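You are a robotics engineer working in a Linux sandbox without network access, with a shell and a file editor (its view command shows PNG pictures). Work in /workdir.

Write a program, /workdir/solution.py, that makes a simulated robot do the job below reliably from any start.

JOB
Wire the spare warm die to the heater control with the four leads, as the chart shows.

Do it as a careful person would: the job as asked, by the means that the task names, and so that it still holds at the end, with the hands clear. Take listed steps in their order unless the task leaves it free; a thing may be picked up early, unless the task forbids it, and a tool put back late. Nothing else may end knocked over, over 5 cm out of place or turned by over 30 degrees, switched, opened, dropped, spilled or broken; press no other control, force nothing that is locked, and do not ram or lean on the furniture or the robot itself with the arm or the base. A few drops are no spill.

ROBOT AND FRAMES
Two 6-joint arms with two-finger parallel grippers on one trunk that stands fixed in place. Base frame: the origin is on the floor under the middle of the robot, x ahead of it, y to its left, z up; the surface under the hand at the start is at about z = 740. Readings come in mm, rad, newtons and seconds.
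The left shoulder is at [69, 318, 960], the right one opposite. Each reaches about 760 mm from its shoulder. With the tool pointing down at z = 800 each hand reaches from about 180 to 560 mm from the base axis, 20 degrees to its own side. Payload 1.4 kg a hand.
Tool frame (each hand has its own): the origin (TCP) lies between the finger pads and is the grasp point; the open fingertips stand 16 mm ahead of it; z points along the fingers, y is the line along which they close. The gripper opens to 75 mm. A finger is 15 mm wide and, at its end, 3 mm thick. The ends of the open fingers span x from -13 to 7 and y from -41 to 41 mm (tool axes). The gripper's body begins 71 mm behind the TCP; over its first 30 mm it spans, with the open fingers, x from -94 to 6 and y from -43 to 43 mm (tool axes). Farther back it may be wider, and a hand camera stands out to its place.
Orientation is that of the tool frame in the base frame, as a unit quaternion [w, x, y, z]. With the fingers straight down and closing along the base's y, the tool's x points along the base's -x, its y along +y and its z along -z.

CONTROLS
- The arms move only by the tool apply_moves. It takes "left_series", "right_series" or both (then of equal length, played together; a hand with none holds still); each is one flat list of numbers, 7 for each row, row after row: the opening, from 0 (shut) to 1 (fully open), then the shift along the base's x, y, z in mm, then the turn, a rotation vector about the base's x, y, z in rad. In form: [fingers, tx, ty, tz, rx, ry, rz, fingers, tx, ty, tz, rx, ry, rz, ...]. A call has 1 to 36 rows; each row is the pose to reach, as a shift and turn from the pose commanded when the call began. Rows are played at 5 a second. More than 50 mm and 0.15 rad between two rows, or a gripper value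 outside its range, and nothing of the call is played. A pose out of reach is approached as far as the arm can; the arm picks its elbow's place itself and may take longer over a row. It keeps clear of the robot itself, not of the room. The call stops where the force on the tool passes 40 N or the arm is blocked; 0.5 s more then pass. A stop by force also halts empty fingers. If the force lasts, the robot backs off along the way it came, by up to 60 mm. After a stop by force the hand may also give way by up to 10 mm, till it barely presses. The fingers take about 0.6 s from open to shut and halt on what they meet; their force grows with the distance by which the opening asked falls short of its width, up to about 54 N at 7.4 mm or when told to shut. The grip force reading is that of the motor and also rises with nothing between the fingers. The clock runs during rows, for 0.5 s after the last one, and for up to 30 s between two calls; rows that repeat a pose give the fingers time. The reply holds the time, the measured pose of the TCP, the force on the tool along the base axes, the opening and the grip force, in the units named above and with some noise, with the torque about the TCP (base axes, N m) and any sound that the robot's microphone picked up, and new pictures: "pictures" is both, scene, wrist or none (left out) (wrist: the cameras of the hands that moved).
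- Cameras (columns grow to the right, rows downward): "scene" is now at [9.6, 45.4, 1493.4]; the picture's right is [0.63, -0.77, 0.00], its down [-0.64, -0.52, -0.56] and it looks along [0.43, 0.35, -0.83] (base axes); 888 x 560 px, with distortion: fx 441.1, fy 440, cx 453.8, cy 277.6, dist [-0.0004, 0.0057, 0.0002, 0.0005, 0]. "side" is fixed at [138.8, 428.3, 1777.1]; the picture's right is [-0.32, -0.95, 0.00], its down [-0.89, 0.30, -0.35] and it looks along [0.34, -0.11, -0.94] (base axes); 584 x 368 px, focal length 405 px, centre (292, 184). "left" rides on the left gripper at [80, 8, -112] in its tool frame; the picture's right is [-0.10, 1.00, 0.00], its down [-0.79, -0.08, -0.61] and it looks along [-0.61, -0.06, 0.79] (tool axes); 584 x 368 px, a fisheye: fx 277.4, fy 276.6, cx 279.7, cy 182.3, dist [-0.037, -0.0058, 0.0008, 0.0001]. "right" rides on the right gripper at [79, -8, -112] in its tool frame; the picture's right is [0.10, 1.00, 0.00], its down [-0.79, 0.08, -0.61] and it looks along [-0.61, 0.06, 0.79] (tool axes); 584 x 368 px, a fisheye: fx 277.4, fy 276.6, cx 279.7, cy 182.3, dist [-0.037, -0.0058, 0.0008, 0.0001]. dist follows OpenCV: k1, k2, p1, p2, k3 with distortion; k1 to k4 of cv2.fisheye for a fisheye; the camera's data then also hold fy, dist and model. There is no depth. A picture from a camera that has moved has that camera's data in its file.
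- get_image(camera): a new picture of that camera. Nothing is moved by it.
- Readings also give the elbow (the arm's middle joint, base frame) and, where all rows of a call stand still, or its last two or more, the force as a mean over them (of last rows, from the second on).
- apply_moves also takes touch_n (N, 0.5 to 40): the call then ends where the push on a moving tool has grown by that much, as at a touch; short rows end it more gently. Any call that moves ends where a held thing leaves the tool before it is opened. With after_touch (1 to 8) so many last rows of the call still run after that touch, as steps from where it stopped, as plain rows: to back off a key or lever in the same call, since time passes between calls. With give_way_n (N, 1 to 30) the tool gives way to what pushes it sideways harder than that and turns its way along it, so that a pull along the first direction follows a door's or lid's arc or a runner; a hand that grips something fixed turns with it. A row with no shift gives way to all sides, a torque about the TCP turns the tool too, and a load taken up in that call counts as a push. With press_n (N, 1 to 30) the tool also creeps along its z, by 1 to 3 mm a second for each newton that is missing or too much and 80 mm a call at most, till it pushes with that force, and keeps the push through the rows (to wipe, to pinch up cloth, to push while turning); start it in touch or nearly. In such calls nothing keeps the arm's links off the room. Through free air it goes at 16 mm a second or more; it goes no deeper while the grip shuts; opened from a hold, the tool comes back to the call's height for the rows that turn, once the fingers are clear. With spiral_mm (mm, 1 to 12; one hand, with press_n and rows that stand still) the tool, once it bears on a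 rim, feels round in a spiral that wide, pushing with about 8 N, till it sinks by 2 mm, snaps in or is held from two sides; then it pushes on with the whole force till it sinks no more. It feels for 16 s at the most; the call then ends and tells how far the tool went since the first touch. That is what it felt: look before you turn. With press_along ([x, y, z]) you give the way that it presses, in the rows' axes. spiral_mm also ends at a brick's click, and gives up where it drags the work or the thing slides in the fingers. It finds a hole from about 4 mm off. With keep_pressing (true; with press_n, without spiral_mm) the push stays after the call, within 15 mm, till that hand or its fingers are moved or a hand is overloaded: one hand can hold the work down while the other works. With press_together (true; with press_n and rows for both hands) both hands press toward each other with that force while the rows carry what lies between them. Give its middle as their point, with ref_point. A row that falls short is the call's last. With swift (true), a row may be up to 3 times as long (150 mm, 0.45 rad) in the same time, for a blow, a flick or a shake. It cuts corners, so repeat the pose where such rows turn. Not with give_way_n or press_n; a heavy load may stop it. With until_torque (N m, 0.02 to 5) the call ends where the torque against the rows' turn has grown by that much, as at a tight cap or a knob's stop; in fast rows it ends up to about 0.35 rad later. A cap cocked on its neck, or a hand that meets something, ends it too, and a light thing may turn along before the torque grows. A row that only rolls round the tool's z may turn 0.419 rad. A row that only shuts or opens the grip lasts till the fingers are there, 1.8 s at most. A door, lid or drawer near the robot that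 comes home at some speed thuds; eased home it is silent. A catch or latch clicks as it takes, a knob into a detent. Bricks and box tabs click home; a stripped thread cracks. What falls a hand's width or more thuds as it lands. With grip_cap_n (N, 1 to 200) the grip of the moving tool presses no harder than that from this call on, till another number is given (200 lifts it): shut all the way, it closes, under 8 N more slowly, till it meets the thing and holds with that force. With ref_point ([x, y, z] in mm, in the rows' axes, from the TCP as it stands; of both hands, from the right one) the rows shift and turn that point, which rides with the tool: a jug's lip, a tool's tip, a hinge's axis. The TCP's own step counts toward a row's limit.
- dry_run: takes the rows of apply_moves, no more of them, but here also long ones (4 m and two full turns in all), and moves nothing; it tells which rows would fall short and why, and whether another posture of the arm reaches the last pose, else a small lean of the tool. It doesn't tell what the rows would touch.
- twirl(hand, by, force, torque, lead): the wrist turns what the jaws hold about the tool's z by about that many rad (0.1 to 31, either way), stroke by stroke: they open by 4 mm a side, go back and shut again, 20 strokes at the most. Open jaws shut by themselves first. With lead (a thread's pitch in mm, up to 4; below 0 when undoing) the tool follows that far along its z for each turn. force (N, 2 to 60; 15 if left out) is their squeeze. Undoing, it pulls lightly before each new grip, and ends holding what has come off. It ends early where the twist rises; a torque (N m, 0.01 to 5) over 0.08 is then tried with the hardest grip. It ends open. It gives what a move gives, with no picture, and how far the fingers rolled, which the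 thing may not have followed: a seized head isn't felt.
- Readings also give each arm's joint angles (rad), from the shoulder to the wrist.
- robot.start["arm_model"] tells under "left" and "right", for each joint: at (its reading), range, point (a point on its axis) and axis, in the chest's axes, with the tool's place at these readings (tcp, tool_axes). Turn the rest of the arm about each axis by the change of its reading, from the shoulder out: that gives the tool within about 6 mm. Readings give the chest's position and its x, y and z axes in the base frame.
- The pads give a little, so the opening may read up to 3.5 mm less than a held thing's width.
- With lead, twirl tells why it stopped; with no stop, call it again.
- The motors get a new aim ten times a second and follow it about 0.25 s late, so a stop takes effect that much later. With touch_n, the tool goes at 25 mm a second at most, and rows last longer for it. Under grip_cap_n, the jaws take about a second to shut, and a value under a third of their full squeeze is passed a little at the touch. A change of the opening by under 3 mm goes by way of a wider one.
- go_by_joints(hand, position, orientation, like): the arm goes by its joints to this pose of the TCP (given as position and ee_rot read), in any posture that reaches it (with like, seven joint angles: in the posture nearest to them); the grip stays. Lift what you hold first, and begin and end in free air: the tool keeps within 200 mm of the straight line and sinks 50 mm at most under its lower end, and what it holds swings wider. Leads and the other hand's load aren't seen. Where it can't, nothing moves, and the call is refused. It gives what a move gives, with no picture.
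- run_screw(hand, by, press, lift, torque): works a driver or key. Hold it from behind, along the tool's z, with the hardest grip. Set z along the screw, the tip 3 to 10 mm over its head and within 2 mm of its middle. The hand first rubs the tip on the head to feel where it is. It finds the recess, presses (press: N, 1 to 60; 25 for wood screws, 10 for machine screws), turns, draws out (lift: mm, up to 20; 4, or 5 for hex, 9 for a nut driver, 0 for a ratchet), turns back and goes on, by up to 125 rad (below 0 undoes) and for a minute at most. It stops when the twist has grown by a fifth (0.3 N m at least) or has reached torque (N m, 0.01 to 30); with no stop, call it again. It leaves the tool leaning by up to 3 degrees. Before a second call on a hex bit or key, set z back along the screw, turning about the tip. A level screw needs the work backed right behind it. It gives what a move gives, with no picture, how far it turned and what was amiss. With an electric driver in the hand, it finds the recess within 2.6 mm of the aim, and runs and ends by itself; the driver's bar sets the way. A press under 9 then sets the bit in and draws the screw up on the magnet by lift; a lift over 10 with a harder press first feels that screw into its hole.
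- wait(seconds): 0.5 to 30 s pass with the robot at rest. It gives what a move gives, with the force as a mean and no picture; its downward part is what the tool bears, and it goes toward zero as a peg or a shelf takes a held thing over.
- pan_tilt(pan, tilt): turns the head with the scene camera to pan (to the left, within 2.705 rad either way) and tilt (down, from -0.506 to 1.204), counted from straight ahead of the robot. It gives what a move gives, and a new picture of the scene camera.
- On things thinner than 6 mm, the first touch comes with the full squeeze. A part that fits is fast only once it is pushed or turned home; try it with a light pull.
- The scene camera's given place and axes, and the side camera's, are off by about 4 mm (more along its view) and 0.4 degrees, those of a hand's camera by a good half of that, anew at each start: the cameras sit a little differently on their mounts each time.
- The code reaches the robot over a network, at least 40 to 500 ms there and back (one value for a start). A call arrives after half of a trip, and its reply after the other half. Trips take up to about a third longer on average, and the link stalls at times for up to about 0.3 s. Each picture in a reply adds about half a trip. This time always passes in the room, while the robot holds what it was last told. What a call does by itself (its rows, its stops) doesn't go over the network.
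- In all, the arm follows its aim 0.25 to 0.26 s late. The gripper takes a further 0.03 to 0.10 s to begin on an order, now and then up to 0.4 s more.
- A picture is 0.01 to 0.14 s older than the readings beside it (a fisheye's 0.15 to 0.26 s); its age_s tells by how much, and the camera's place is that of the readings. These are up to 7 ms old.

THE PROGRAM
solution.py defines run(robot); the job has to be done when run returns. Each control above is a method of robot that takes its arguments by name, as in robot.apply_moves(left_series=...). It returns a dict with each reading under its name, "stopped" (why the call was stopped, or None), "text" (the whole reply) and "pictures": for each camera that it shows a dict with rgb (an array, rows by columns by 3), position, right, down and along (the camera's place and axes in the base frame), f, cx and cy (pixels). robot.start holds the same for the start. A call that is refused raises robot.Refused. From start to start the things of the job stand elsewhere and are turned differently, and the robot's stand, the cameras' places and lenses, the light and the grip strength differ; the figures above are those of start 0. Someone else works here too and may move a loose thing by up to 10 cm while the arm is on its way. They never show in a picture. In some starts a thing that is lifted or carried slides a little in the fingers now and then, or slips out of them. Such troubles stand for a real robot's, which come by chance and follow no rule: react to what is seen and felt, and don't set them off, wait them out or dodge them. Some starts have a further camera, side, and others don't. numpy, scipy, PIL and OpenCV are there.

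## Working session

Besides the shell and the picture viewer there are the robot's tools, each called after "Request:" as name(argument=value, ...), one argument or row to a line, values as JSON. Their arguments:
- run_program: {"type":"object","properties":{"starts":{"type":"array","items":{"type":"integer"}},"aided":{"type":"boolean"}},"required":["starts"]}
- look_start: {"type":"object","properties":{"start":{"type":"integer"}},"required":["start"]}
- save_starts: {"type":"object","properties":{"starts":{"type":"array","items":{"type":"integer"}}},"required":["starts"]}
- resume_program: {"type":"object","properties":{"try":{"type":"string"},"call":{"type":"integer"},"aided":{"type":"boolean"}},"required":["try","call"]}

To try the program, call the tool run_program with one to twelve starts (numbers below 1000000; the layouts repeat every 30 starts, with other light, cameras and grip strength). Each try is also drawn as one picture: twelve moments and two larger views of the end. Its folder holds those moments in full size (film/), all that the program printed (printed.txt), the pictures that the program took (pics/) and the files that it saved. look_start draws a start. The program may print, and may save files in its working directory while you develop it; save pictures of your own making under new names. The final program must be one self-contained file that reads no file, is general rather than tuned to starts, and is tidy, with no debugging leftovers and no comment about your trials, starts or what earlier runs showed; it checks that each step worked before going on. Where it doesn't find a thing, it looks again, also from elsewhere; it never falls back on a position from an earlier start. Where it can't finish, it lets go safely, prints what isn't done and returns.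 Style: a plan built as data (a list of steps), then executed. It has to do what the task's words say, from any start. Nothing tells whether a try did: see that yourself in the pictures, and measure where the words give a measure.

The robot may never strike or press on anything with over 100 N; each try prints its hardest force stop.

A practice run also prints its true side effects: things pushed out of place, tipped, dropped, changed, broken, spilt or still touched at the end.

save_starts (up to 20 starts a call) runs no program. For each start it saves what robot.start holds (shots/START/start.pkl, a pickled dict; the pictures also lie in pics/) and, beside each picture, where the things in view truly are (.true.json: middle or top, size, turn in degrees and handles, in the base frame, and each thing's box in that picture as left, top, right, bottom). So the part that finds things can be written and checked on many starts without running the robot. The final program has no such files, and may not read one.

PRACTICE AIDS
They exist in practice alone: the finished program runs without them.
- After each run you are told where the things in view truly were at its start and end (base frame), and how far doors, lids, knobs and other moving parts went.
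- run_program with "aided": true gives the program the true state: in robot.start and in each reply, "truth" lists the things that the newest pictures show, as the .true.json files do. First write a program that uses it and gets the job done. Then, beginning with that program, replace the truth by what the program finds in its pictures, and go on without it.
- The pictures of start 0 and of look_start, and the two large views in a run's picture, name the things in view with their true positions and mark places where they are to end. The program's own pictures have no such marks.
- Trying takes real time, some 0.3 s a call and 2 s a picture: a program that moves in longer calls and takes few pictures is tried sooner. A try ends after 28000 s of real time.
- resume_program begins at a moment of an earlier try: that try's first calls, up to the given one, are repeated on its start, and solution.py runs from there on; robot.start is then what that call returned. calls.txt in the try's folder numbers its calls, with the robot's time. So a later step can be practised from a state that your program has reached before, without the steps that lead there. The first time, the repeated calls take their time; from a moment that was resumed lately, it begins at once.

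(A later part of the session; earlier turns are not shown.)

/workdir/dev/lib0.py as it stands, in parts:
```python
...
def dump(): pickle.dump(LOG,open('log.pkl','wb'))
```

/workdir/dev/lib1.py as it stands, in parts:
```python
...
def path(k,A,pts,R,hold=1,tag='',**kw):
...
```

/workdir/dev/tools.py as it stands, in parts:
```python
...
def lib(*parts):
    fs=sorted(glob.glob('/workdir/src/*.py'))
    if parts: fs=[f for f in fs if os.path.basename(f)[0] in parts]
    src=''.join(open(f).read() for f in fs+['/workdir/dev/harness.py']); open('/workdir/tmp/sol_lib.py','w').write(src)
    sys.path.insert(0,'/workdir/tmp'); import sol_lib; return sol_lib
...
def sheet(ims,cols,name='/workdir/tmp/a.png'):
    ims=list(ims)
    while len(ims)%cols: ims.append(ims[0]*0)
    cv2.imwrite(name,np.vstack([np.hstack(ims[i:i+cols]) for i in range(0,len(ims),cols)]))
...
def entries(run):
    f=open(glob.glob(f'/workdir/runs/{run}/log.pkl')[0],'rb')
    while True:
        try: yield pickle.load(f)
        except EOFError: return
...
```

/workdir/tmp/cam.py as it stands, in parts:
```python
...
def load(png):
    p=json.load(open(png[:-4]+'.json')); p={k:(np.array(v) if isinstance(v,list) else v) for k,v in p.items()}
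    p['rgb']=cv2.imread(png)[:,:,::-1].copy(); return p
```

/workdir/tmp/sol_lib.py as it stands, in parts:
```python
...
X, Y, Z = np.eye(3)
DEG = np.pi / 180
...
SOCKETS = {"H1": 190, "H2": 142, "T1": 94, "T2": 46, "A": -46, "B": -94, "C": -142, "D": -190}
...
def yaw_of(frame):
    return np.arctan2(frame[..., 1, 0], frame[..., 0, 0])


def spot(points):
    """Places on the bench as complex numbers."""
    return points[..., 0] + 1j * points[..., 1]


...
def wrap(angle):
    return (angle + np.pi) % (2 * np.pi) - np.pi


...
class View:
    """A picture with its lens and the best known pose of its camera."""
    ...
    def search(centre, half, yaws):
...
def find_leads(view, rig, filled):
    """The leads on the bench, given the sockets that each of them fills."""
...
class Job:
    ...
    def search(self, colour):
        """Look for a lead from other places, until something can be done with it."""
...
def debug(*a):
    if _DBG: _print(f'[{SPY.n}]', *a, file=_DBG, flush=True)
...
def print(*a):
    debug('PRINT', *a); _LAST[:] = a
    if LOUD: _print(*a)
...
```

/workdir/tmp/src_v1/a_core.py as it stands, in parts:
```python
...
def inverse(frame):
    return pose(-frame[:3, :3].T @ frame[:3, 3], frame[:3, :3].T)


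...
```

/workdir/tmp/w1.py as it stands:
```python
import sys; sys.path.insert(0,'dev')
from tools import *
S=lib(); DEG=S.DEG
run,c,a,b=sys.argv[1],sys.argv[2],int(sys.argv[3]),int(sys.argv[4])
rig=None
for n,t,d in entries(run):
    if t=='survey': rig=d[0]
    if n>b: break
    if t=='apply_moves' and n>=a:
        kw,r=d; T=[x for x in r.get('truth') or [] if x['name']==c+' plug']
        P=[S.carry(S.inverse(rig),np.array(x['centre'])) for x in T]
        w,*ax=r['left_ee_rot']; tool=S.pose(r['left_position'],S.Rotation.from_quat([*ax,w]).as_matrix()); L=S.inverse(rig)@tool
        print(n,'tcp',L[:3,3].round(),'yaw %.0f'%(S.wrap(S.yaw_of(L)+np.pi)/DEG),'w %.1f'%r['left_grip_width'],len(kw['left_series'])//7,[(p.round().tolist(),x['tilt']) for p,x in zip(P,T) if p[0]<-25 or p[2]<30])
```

View /workdir/tmp/b.png

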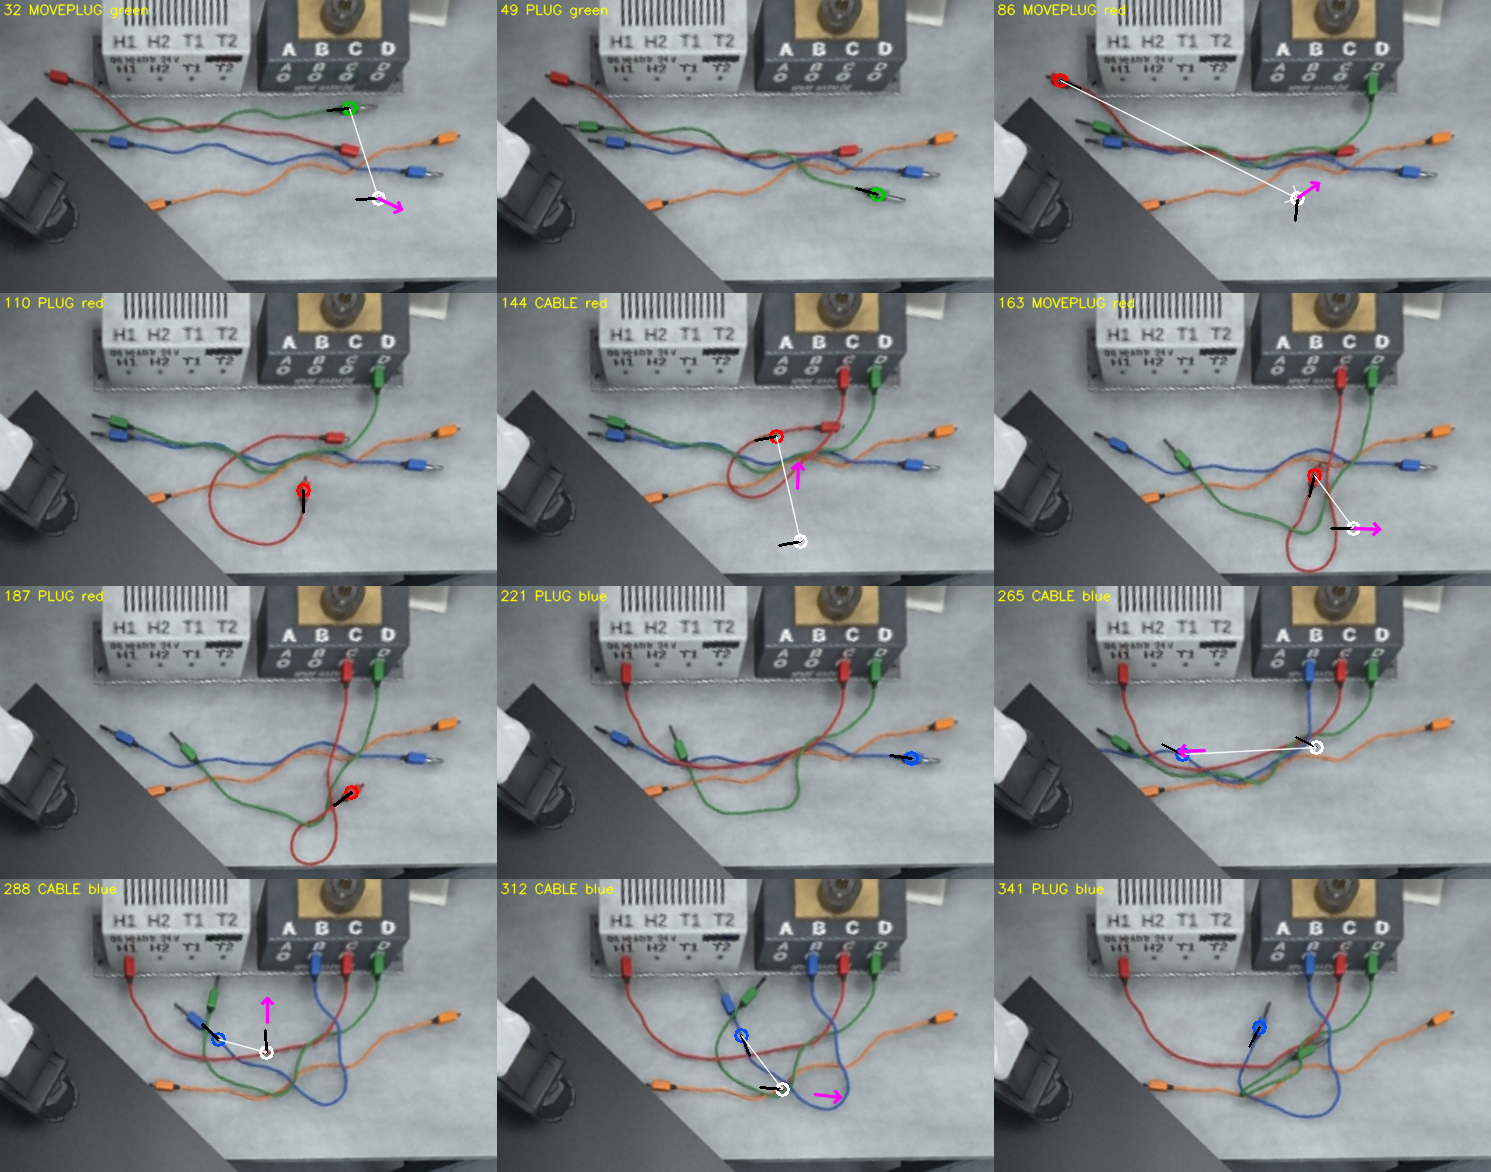

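View /workdir/tmp/a.png

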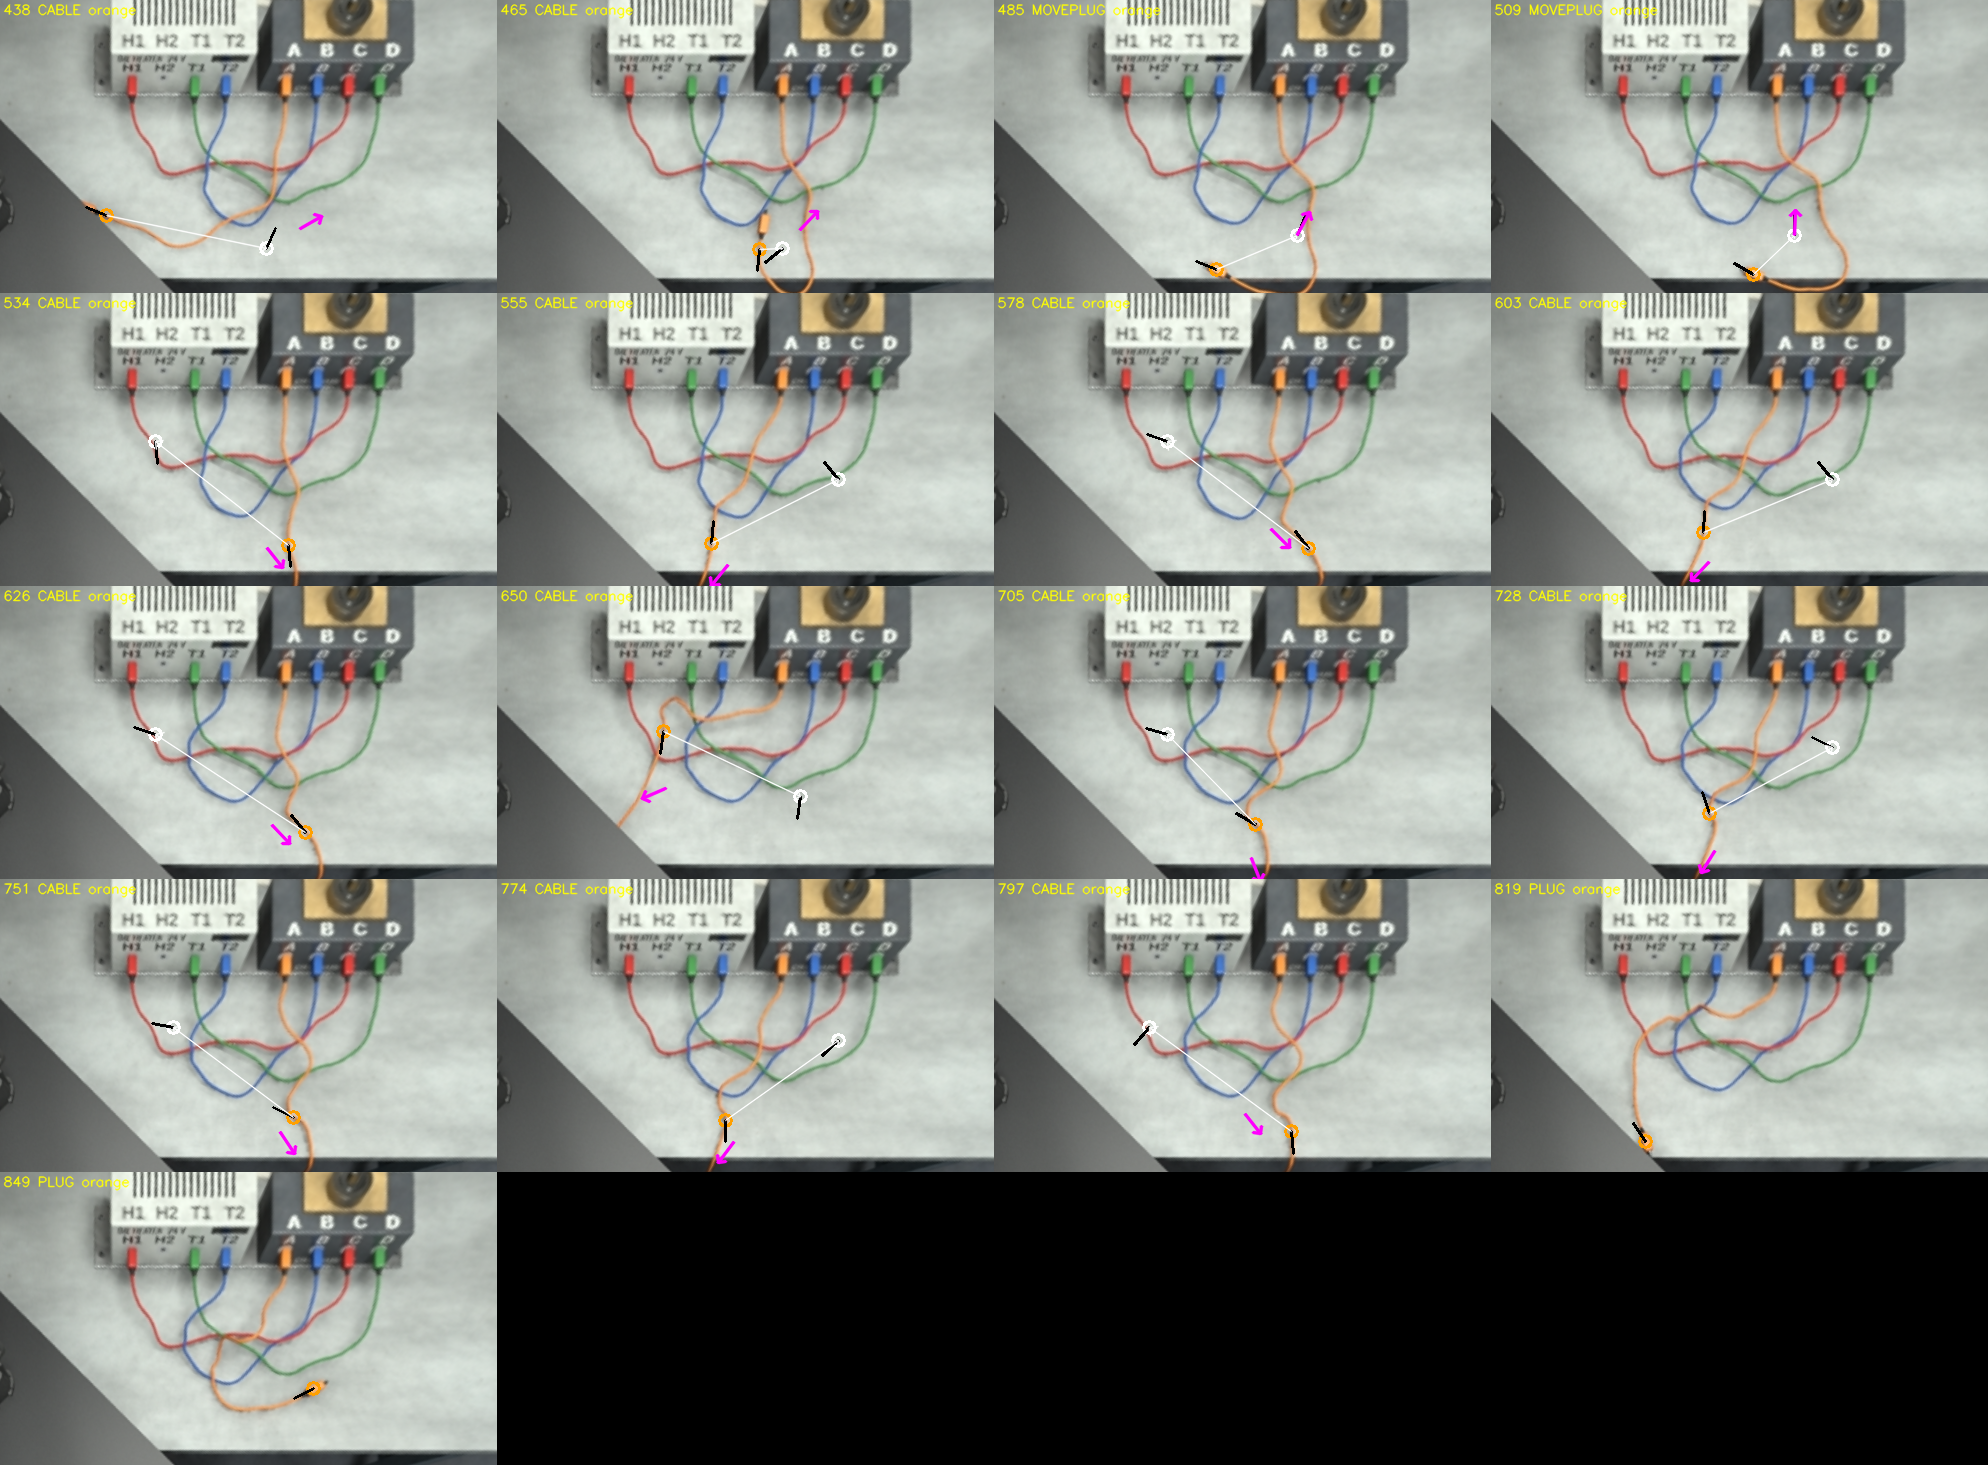

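```bash
cd /workdir; python3 tmp/w1.py 038_start139 orange 516 556 | cut -c1-130; cat > tmp/m1.py <<'EOF'
import sys,re,glob; sys.path.insert(0,'dev')
from tools import *
from multiprocessing import Pool
S=lib(); DEG=S.DEG
def one(run):
    if not os.path.exists(f'runs/{run}/debug.txt'): return []
    lines=open(f'runs/{run}/debug.txt').read().split('\n'); moves={}
    for i,l in enumerate(lines):
        m=re.match(r'\[(\d+)\]   (MOVEPLUG|CABLE) (\w+) \[(.*?)\] -> \[(.*?)\] expect \[(.*?)\].*style (\S+) (\S+) (\S+)',l)
        if m:
            bad=False
            for l2 in lines[i+1:]:
                if 'survey' in l2: break
                bad|='Setback' in l2
            lens=re.search(r', \[([\d, ]+)\]\) plugs',l)
            if not bad and lens: moves[int(m[1])]=dict(kind=m[2],colour=m[3],a=np.array(m[4].split(),float),b=np.array(m[5].split(),float),exp=np.array(m[6].split(),float),skew=float(m[9]),high='HIGH' in l,lens=eval(lens[1]),run=run,n=int(m[1]))
    out=[]; pend=None; last=None
    for n,t,d in entries(run):
        if t=='pan_tilt': last=d[1]
        if t=='survey' and last and (pend or n in moves):
            rig,err,seated,tried,wiring=d; view=S.View(last['pictures']['scene'])
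            for mv,key in ((pend,'after'),(moves.get(n),'before')):
                if mv:
                    c=mv['colour']; L=S.find_leads(view,rig,{c:seated&set(wiring[c])})[c]; R=S.inverse(rig)
                    mv[key]=[np.r_[(R@p)[:2,3],S.yaw_of(R@p)/DEG] for p in L.plugs]; mv[key+'_cable']=(L.spots-S.spot(rig[:3,3]))*np.exp(-1j*S.yaw_of(rig)); mv['seated']=list(seated&set(wiring[c]))
            if pend: out.append(pend)
            pend=moves.get(n)
    return out
runs=[r for r in sorted(os.listdir('runs')) if re.match(r'0(2[5-9]|3)',r)]
with Pool(2) as p: res=sum(p.map(one,runs),[])
pickle.dump(res,open('tmp/m1.pkl','wb')); print(len(res),sum(m['kind']=='MOVEPLUG' and len(m['seated'])==1 for m in res))
EOF
time python3 tmp/m1.py
```

```text
516 tcp [-310.  -34.   37.] yaw -110 w 25.0 2 [([-288.0, -25.0, 7.0], 90)]
517 tcp [-310.  -33.   24.] yaw -109 w 25.0 5 [([-288.0, -25.0, 7.0], 90)]
518 tcp [-311.  -33.   24.] yaw -109 w 13.0 5 [([-290.0, -25.0, 8.0], 90)]
520 tcp [-306.  -35.   50.] yaw -114 w 13.0 3 [([-285.0, -26.0, 33.0], 91)]
521 tcp [-290.  -49.   51.] yaw -129 w 13.0 3 [([-271.0, -41.0, 35.0], 93)]
522 tcp [-276.  -63.   51.] yaw -143 w 13.0 3 [([-258.0, -54.0, 35.0], 94)]
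523 tcp [-260.  -76.   50.] yaw -157 w 13.0 3 [([-244.0, -66.0, 35.0], 93)]
524 tcp [-244.  -90.   50.] yaw -171 w 13.0 3 [([-230.0, -80.0, 34.0], 92)]
525 tcp [-234. -100.   31.] yaw -180 w 13.0 4 [([-221.0, -89.0, 16.0], 90)]
526 tcp [-235.  -98.   24.] yaw 180 w 13.0 2 [([-221.0, -87.0, 9.0], 90)]
527 tcp [-235.  -98.   24.] yaw -180 w 25.0 3 [([-222.0, -83.0, 7.0], 90)]
528 tcp [-234.  -95.   49.] yaw -180 w 25.0 4 [([-291.0, -32.0, 7.0], 90)]
529 tcp [-235.  -94.   70.] yaw -180 w 45.1 4 [([-286.0, -143.0, -175.0], 24)]
531 tcp [ -0. 160. 236.] yaw -110 w 45.1 20 [([-338.0, -75.0, -182.0], 6)]
532 tcp [ 43. 444. 266.] yaw -21 w 45.1 20 [([-328.0, -78.0, -184.0], 4)]
533 tcp [-56. 684. 282.] yaw 59 w 45.1 20 [([-328.0, -78.0, -184.0], 4)]
536 tcp [-18. 168. 165.] yaw 25 w 14.9 20 [([-328.0, -78.0, -184.0], 4)]
537 tcp [-270.  -77.   69.] yaw 9 w 14.9 20 [([-328.0, -78.0, -184.0], 4)]
538 tcp [-269.  -79.   41.] yaw 15 w 14.9 5 [([-328.0, -78.0, -184.0], 4)]
539 tcp [-269.  -76.   28.] yaw 16 w 14.9 2 [([-328.0, -78.0, -184.0], 4)]
540 tcp [-268.  -76.   22.] yaw 17 w 14.9 4 [([-328.0, -78.0, -184.0], 4)]
541 tcp [-268.  -77.   22.] yaw 17 w 2.6 5 [([-328.0, -78.0, -184.0], 4)]
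543 tcp [-254.  -57.   48.] yaw 16 w 2.6 3 [([-305.0, -54.0, -166.0], 7)]
544 tcp [-205.    2.   48.] yaw 14 w 2.6 3 [([-322.0, -16.0, -124.0], 5)]
545 tcp [-156.   61.   49.] yaw 12 w 2.6 3 [([-323.0, 23.0, -75.0], 16)]
546 tcp [-104.  118.   51.] yaw 10 w 2.6 3 [([-321.0, 62.0, -22.0], 49)]
547 tcp [-85. 132.  35.] yaw 10 w 2.6 3 [([-316.0, 74.0, -6.0], 71)]
548 tcp [-85. 133.  28.] yaw 9 w 2.6 3 [([-316.0, 74.0, -6.0], 72)]
549 tcp [-88. 139.  25.] yaw 9 w 14.6 3 [([-316.0, 74.0, -6.0], 71)]
550 tcp [-90. 141.  53.] yaw 8 w 14.6 4 [([-316.0, 74.0, -8.0], 67)]
551 tcp [-91. 148.  74.] yaw 8 w 44.6 4 [([-358.0, 89.0, -151.0], 16)]
553 tcp [-30. 627. 252.] yaw 50 w 44.6 20 [([-323.0, 78.0, -161.0], 1)]
554 tcp [-55. 688. 279.] yaw 59 w 44.6 6 [([-319.0, 77.0, -162.0], 1)]
286 52
real	1m7.916s
user	2m0.251s
sys	0m3.725s
```

```bash
cd /workdir; cat > tmp/m2.py <<'EOF'
import sys; sys.path.insert(0,'dev')
from tools import *
S=lib(); DEG=S.DEG
res=pickle.load(open('tmp/m1.pkl','rb'))
def bow(anchor,boots,headings,L=440):
    t=np.linspace(0,1,25)[:,None,None]; reach=np.linspace(60,1500,25)[:,None]
    curves=(1-t)**2*(1+2*t)*anchor+t*t*(3-2*t)*boots+reach*(-t*(1-t)**2*.6+t*t*(t-1)*np.exp(1j*headings))
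    lens=np.abs(np.diff(curves,axis=0)).sum(0); k=np.abs(lens-L).argmin(0); c=curves[:,k,np.arange(len(k))]
    d=np.diff(c,axis=0); ang=np.angle(d[1:]/d[:-1]); ds=(np.abs(d[1:])+np.abs(d[:-1]))/2
    return c,(ang**2/ds).sum(0)*L/10,c.real.min(0)
rows=[]; ims=[]
for m in res:
    if m['kind']!='MOVEPLUG' or len(m['seated'])!=1: continue
    A=-40+1j*S.SOCKETS[m['seated'][0]]; b=m['b']; h=b[2]*DEG; z=b[0]+1j*b[1]
    c,e,xm=bow(A,np.array([z-26*np.exp(1j*h)]),np.array([h]))
    af=m['after'][0] if m['after'] else np.full(3,np.nan)
    err=abs(af[0]+1j*af[1]-z); dh=S.wrap((af[2]-b[2])*DEG)/DEG
    rows.append((e[0],xm[0],abs(z-A),err,dh,m,c))
for e,xm,d,err,dh,m,c in sorted(rows,key=lambda r:r[0]):
    im=np.full((210,240,3),255,np.uint8); px=lambda z:(int(120-z.imag*.33),int(20-z.real*.5*.66*1.0))
    px=lambda z:(int(120-z.imag*.36),int(30-z.real*.36))
    cv2.line(im,px(400j),px(-400j),(0,0,0)); cv2.line(im,px(-300+400j),px(-300-400j),(0,0,0))
    for z in m['before_cable']: cv2.circle(im,px(z),1,(200,200,200),-1)
    for z in m['after_cable']: cv2.circle(im,px(z),1,(0,0,255),-1)
    cv2.polylines(im,[np.array([px(z) for z in c[:,0]])],False,(255,0,0))
    for p,col in [(m['a'],(150,150,150)),(m['b'],(255,0,0))]+[(p,(0,0,255)) for p in m['after']]:
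        z=p[0]+1j*p[1]; cv2.arrowedLine(im,px(z),px(z+50*np.exp(1j*p[2]*DEG)),col,2,tipLength=.3)
    cv2.putText(im,f"{m['colour']} E{e:.1f} x{xm:.0f} d{d:.0f}",(3,14),0,.45,(0,0,0)); cv2.putText(im,f"err {err:.0f} {dh:.0f} {m['run'][-8:]} {m['n']}",(3,190),0,.45,(0,0,0))
    ims.append(im)
sheet(ims,8)
EOF
python3 tmp/m2.py
```

```text
(no output)
```

View /workdir/tmp/a.png

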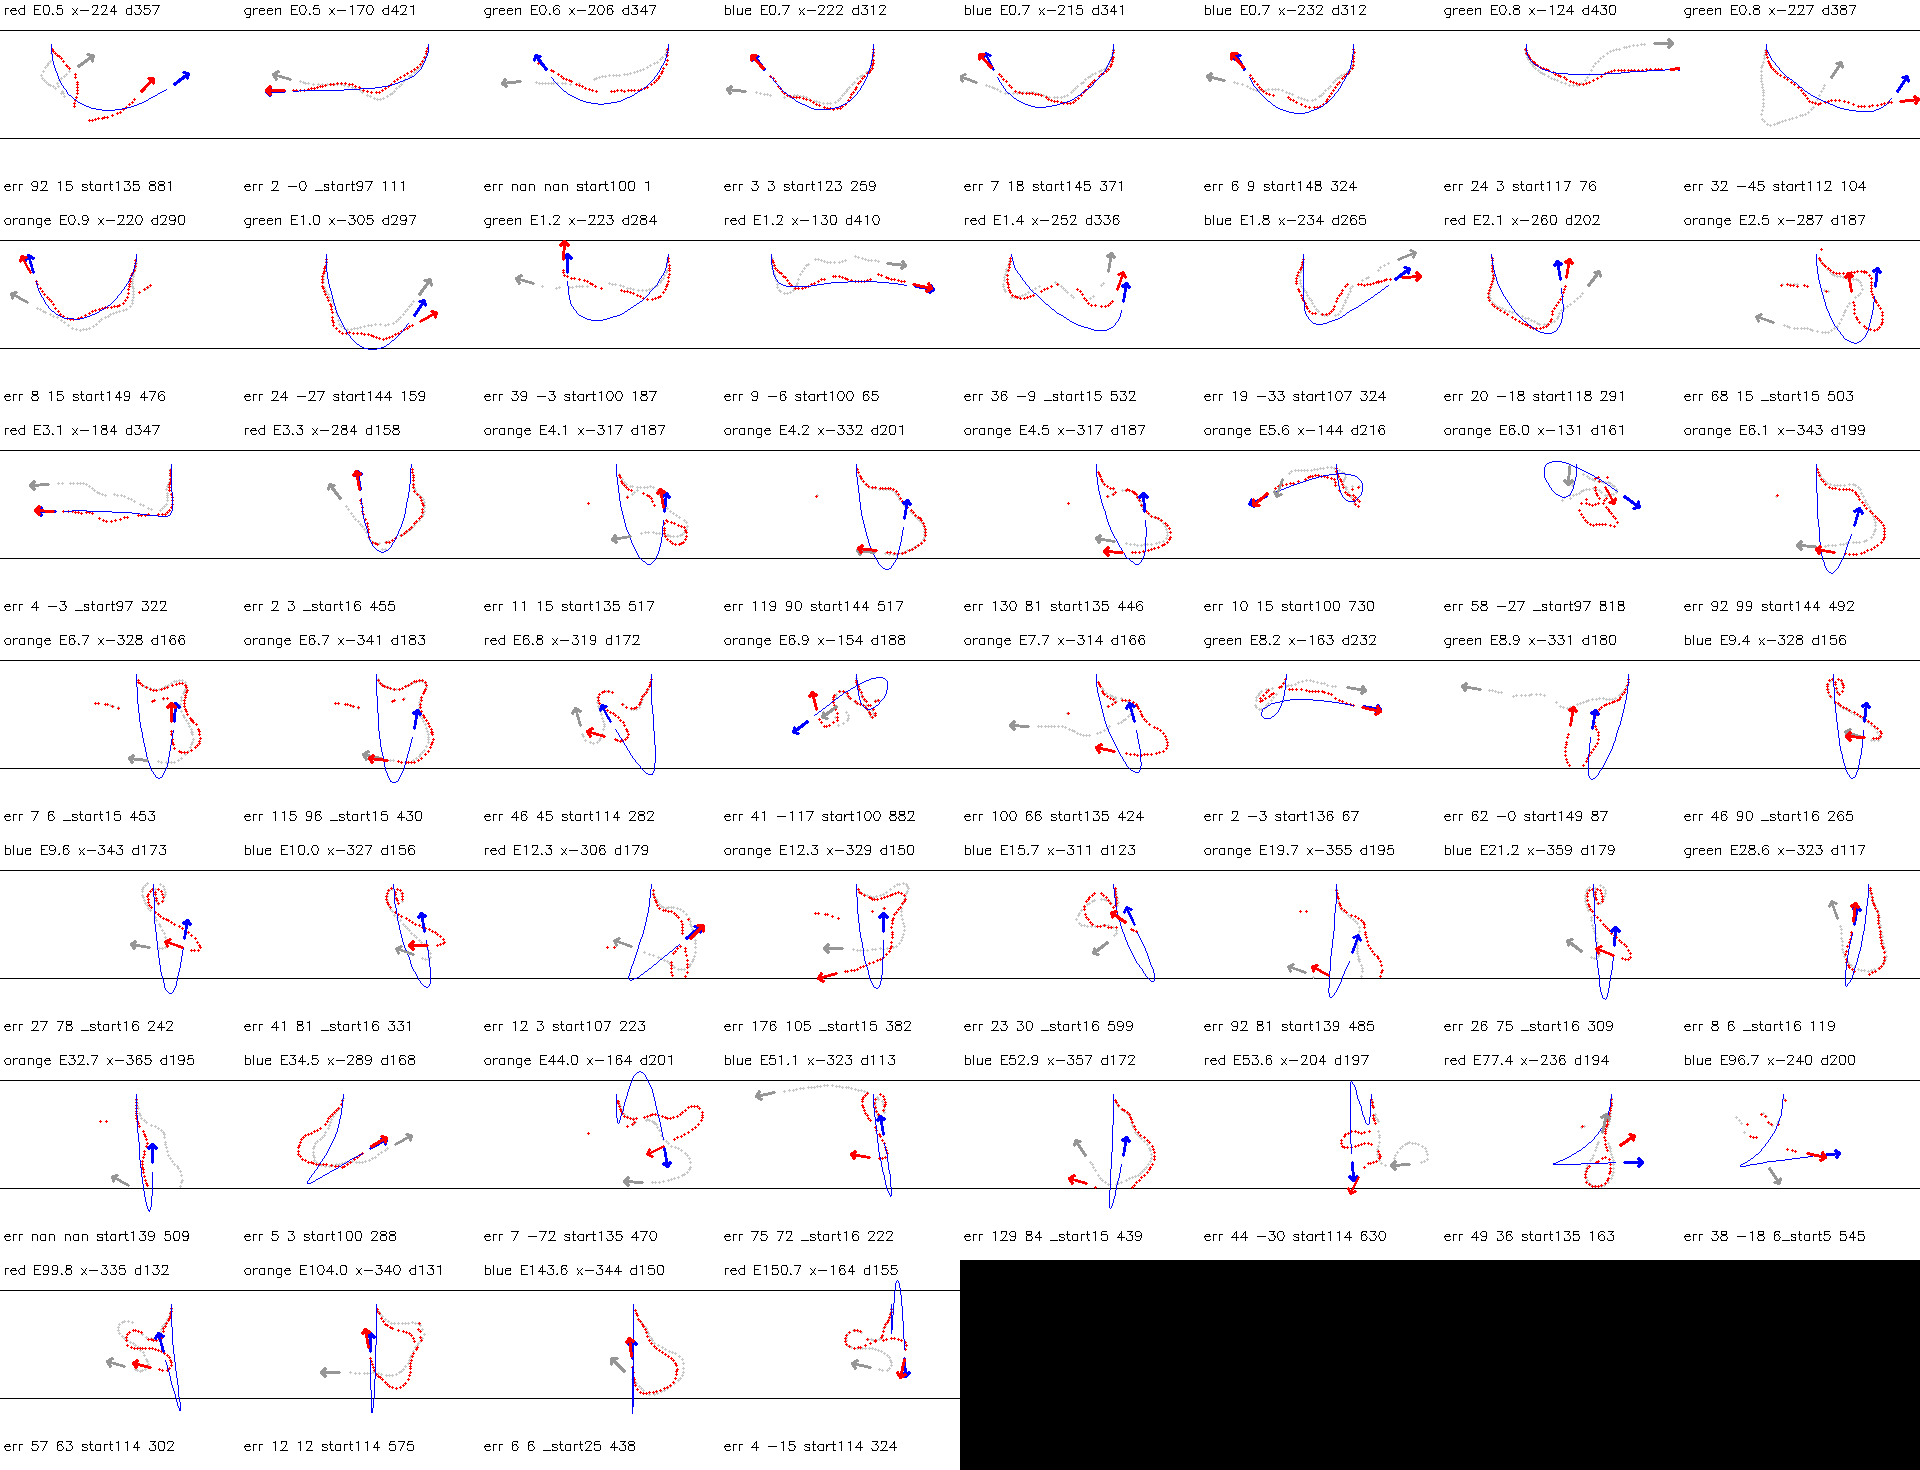

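```bash
cd /workdir; cat > tmp/m3.py <<'EOF'
import sys; sys.path.insert(0,'dev')
from tools import *
S=lib(); DEG=S.DEG; wrap=S.wrap
res=pickle.load(open('tmp/m1.pkl','rb')); Z=lambda p:p[0]+1j*p[1]
im=np.full((500,1800,3),255,np.uint8); out={}
for m in res:
    a,b=m['a'],m['b']; turn=wrap((b[2]-a[2])*DEG)
    if not m['before'] or not m['after']: continue
    own=min(m['before'],key=lambda p:abs(Z(p)-Z(a)))
    if abs(Z(own)-Z(a))>85 or min(m['lens'])>85: continue
    if m['seated']: A=-40+1j*S.SOCKETS[m['seated'][0]]
    elif len(m['before'])==2: A=Z(max(m['before'],key=lambda p:abs(Z(p)-Z(a))))
    else: continue
    end=Z(b)+(Z(own)-Z(a))*np.exp(1j*turn); h=own[2]*DEG+turn
    af=min(m['after'],key=lambda p:abs(Z(p)-end))
    if abs(Z(af)-end)>200: continue
    sweep=np.angle(A-end)-np.angle(A-Z(own)) if m['seated'] else wrap(np.angle(A-end)-np.angle(A-Z(own)))
    bend=wrap(own[2]*DEG-np.angle(Z(own)-A))+turn-sweep
    free=np.interp(abs(end-A)/450,(.2,.6,.8,1),(113,75,52,20))*DEG
    ex=np.sign(bend)*max(abs(bend)-free,0)/DEG; dh=wrap(af[2]*DEG-h)/DEG
    k=(0 if m['kind']=='MOVEPLUG' else 1) if m['seated'] else 2
    old=wrap(m['exp'][2]*DEG-h)/DEG
    out.setdefault(k,[]).append((ex,dh,old,bend/DEG))
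    cv2.circle(im,(int(300+600*k+ex*1.5),int(250+dh*1.5)),3,(0,0,255) if m['kind']=='CABLE' else (255,0,0),-1)
for k in range(3):
    cv2.line(im,(600*k+20,250),(600*k+580,250),(0,0,0)); cv2.line(im,(600*k+300,0),(600*k+300,500),(0,0,0)); cv2.line(im,(600*k+150,250+105),(600*k+450,250-105),(0,160,0))
    ex,dh,old,bend=np.array(out[k]).T; c=np.linalg.lstsq(np.c_[ex,old],dh,rcond=None)[0]
    print(k,len(ex),'rms none %.0f old %.0f new %.0f both %.0f'%tuple(np.sqrt(np.mean((dh-x)**2)) for x in (0,old,ex*(ex@dh)/(ex@ex),np.c_[ex,old]@c)),(ex@dh)/(ex@ex),c)
cv2.imwrite('tmp/a.png',im)
EOF
python3 tmp/m3.py
```

```text
Traceback (most recent call last):
  File "/workdir/tmp/m3.py", line 10, in <module>
    if abs(Z(own)-Z(a))>85 or min(m['lens'])>85: continue
                              ~~~^^^^^^^^^^^
TypeError: 'int' object is not iterable
```

View /workdir/tmp/a.png

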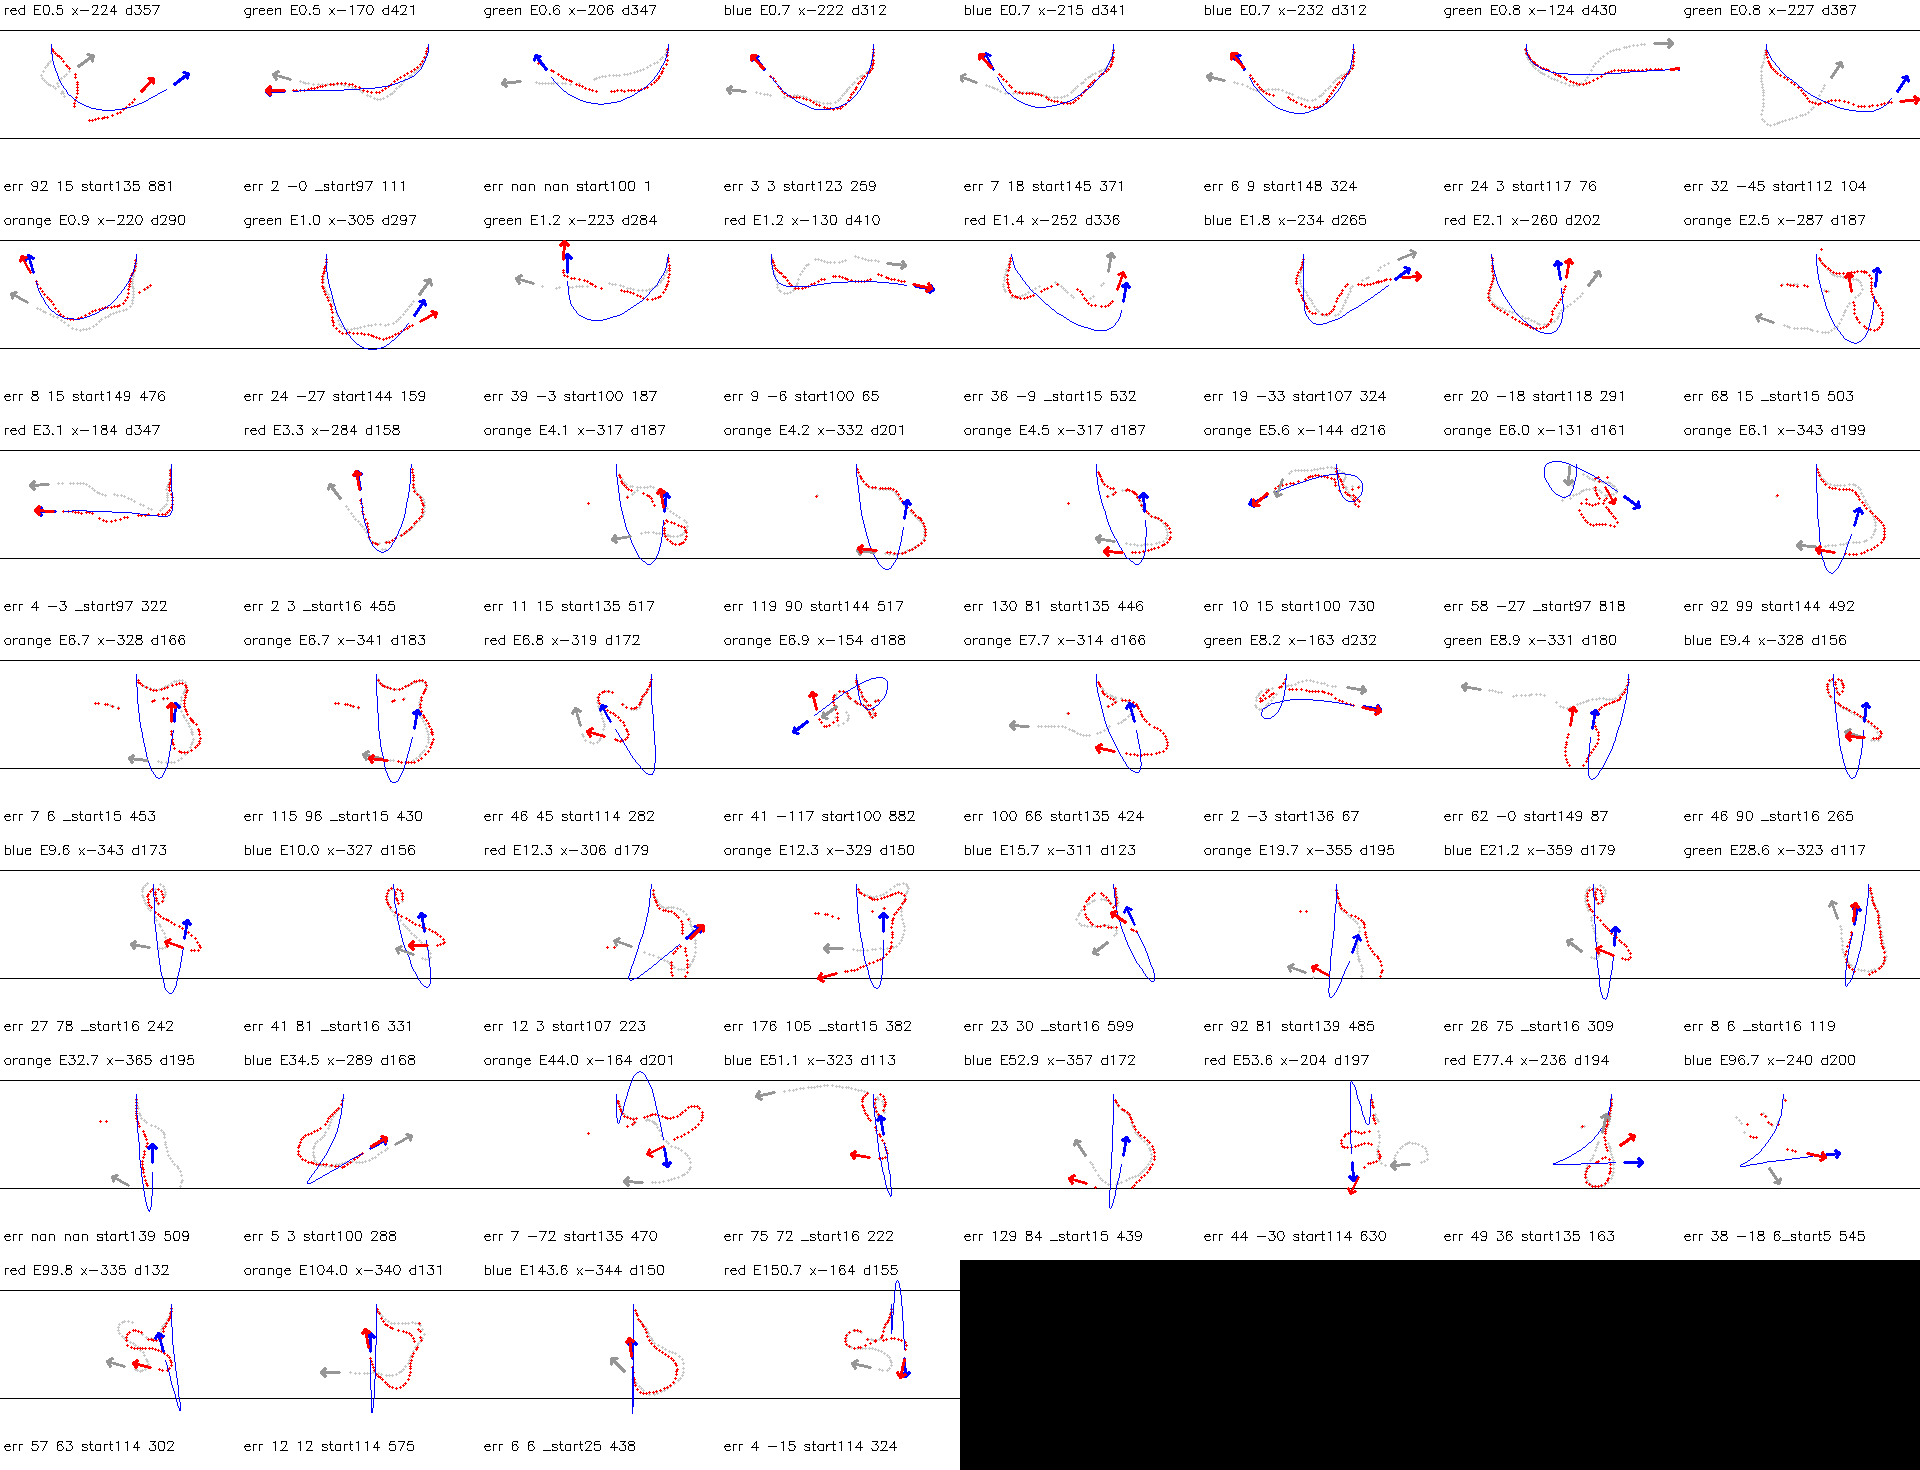

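```bash
cd /workdir; sed -i "s/min(m\['lens'\])>85/np.min(m['lens'])>85/" tmp/m3.py; python3 tmp/m3.py
```

```text
0 50 rms none 51 old 63 new 34 both 34 -0.48441088340672794 [-0.5 -0.2]
1 65 rms none 57 old 59 new 49 both 48 -0.35464442661458845 [-0.4  0.4]
2 50 rms none 31 old 48 new 31 both 31 -0.027248016747655077 [-0. -0.]
```

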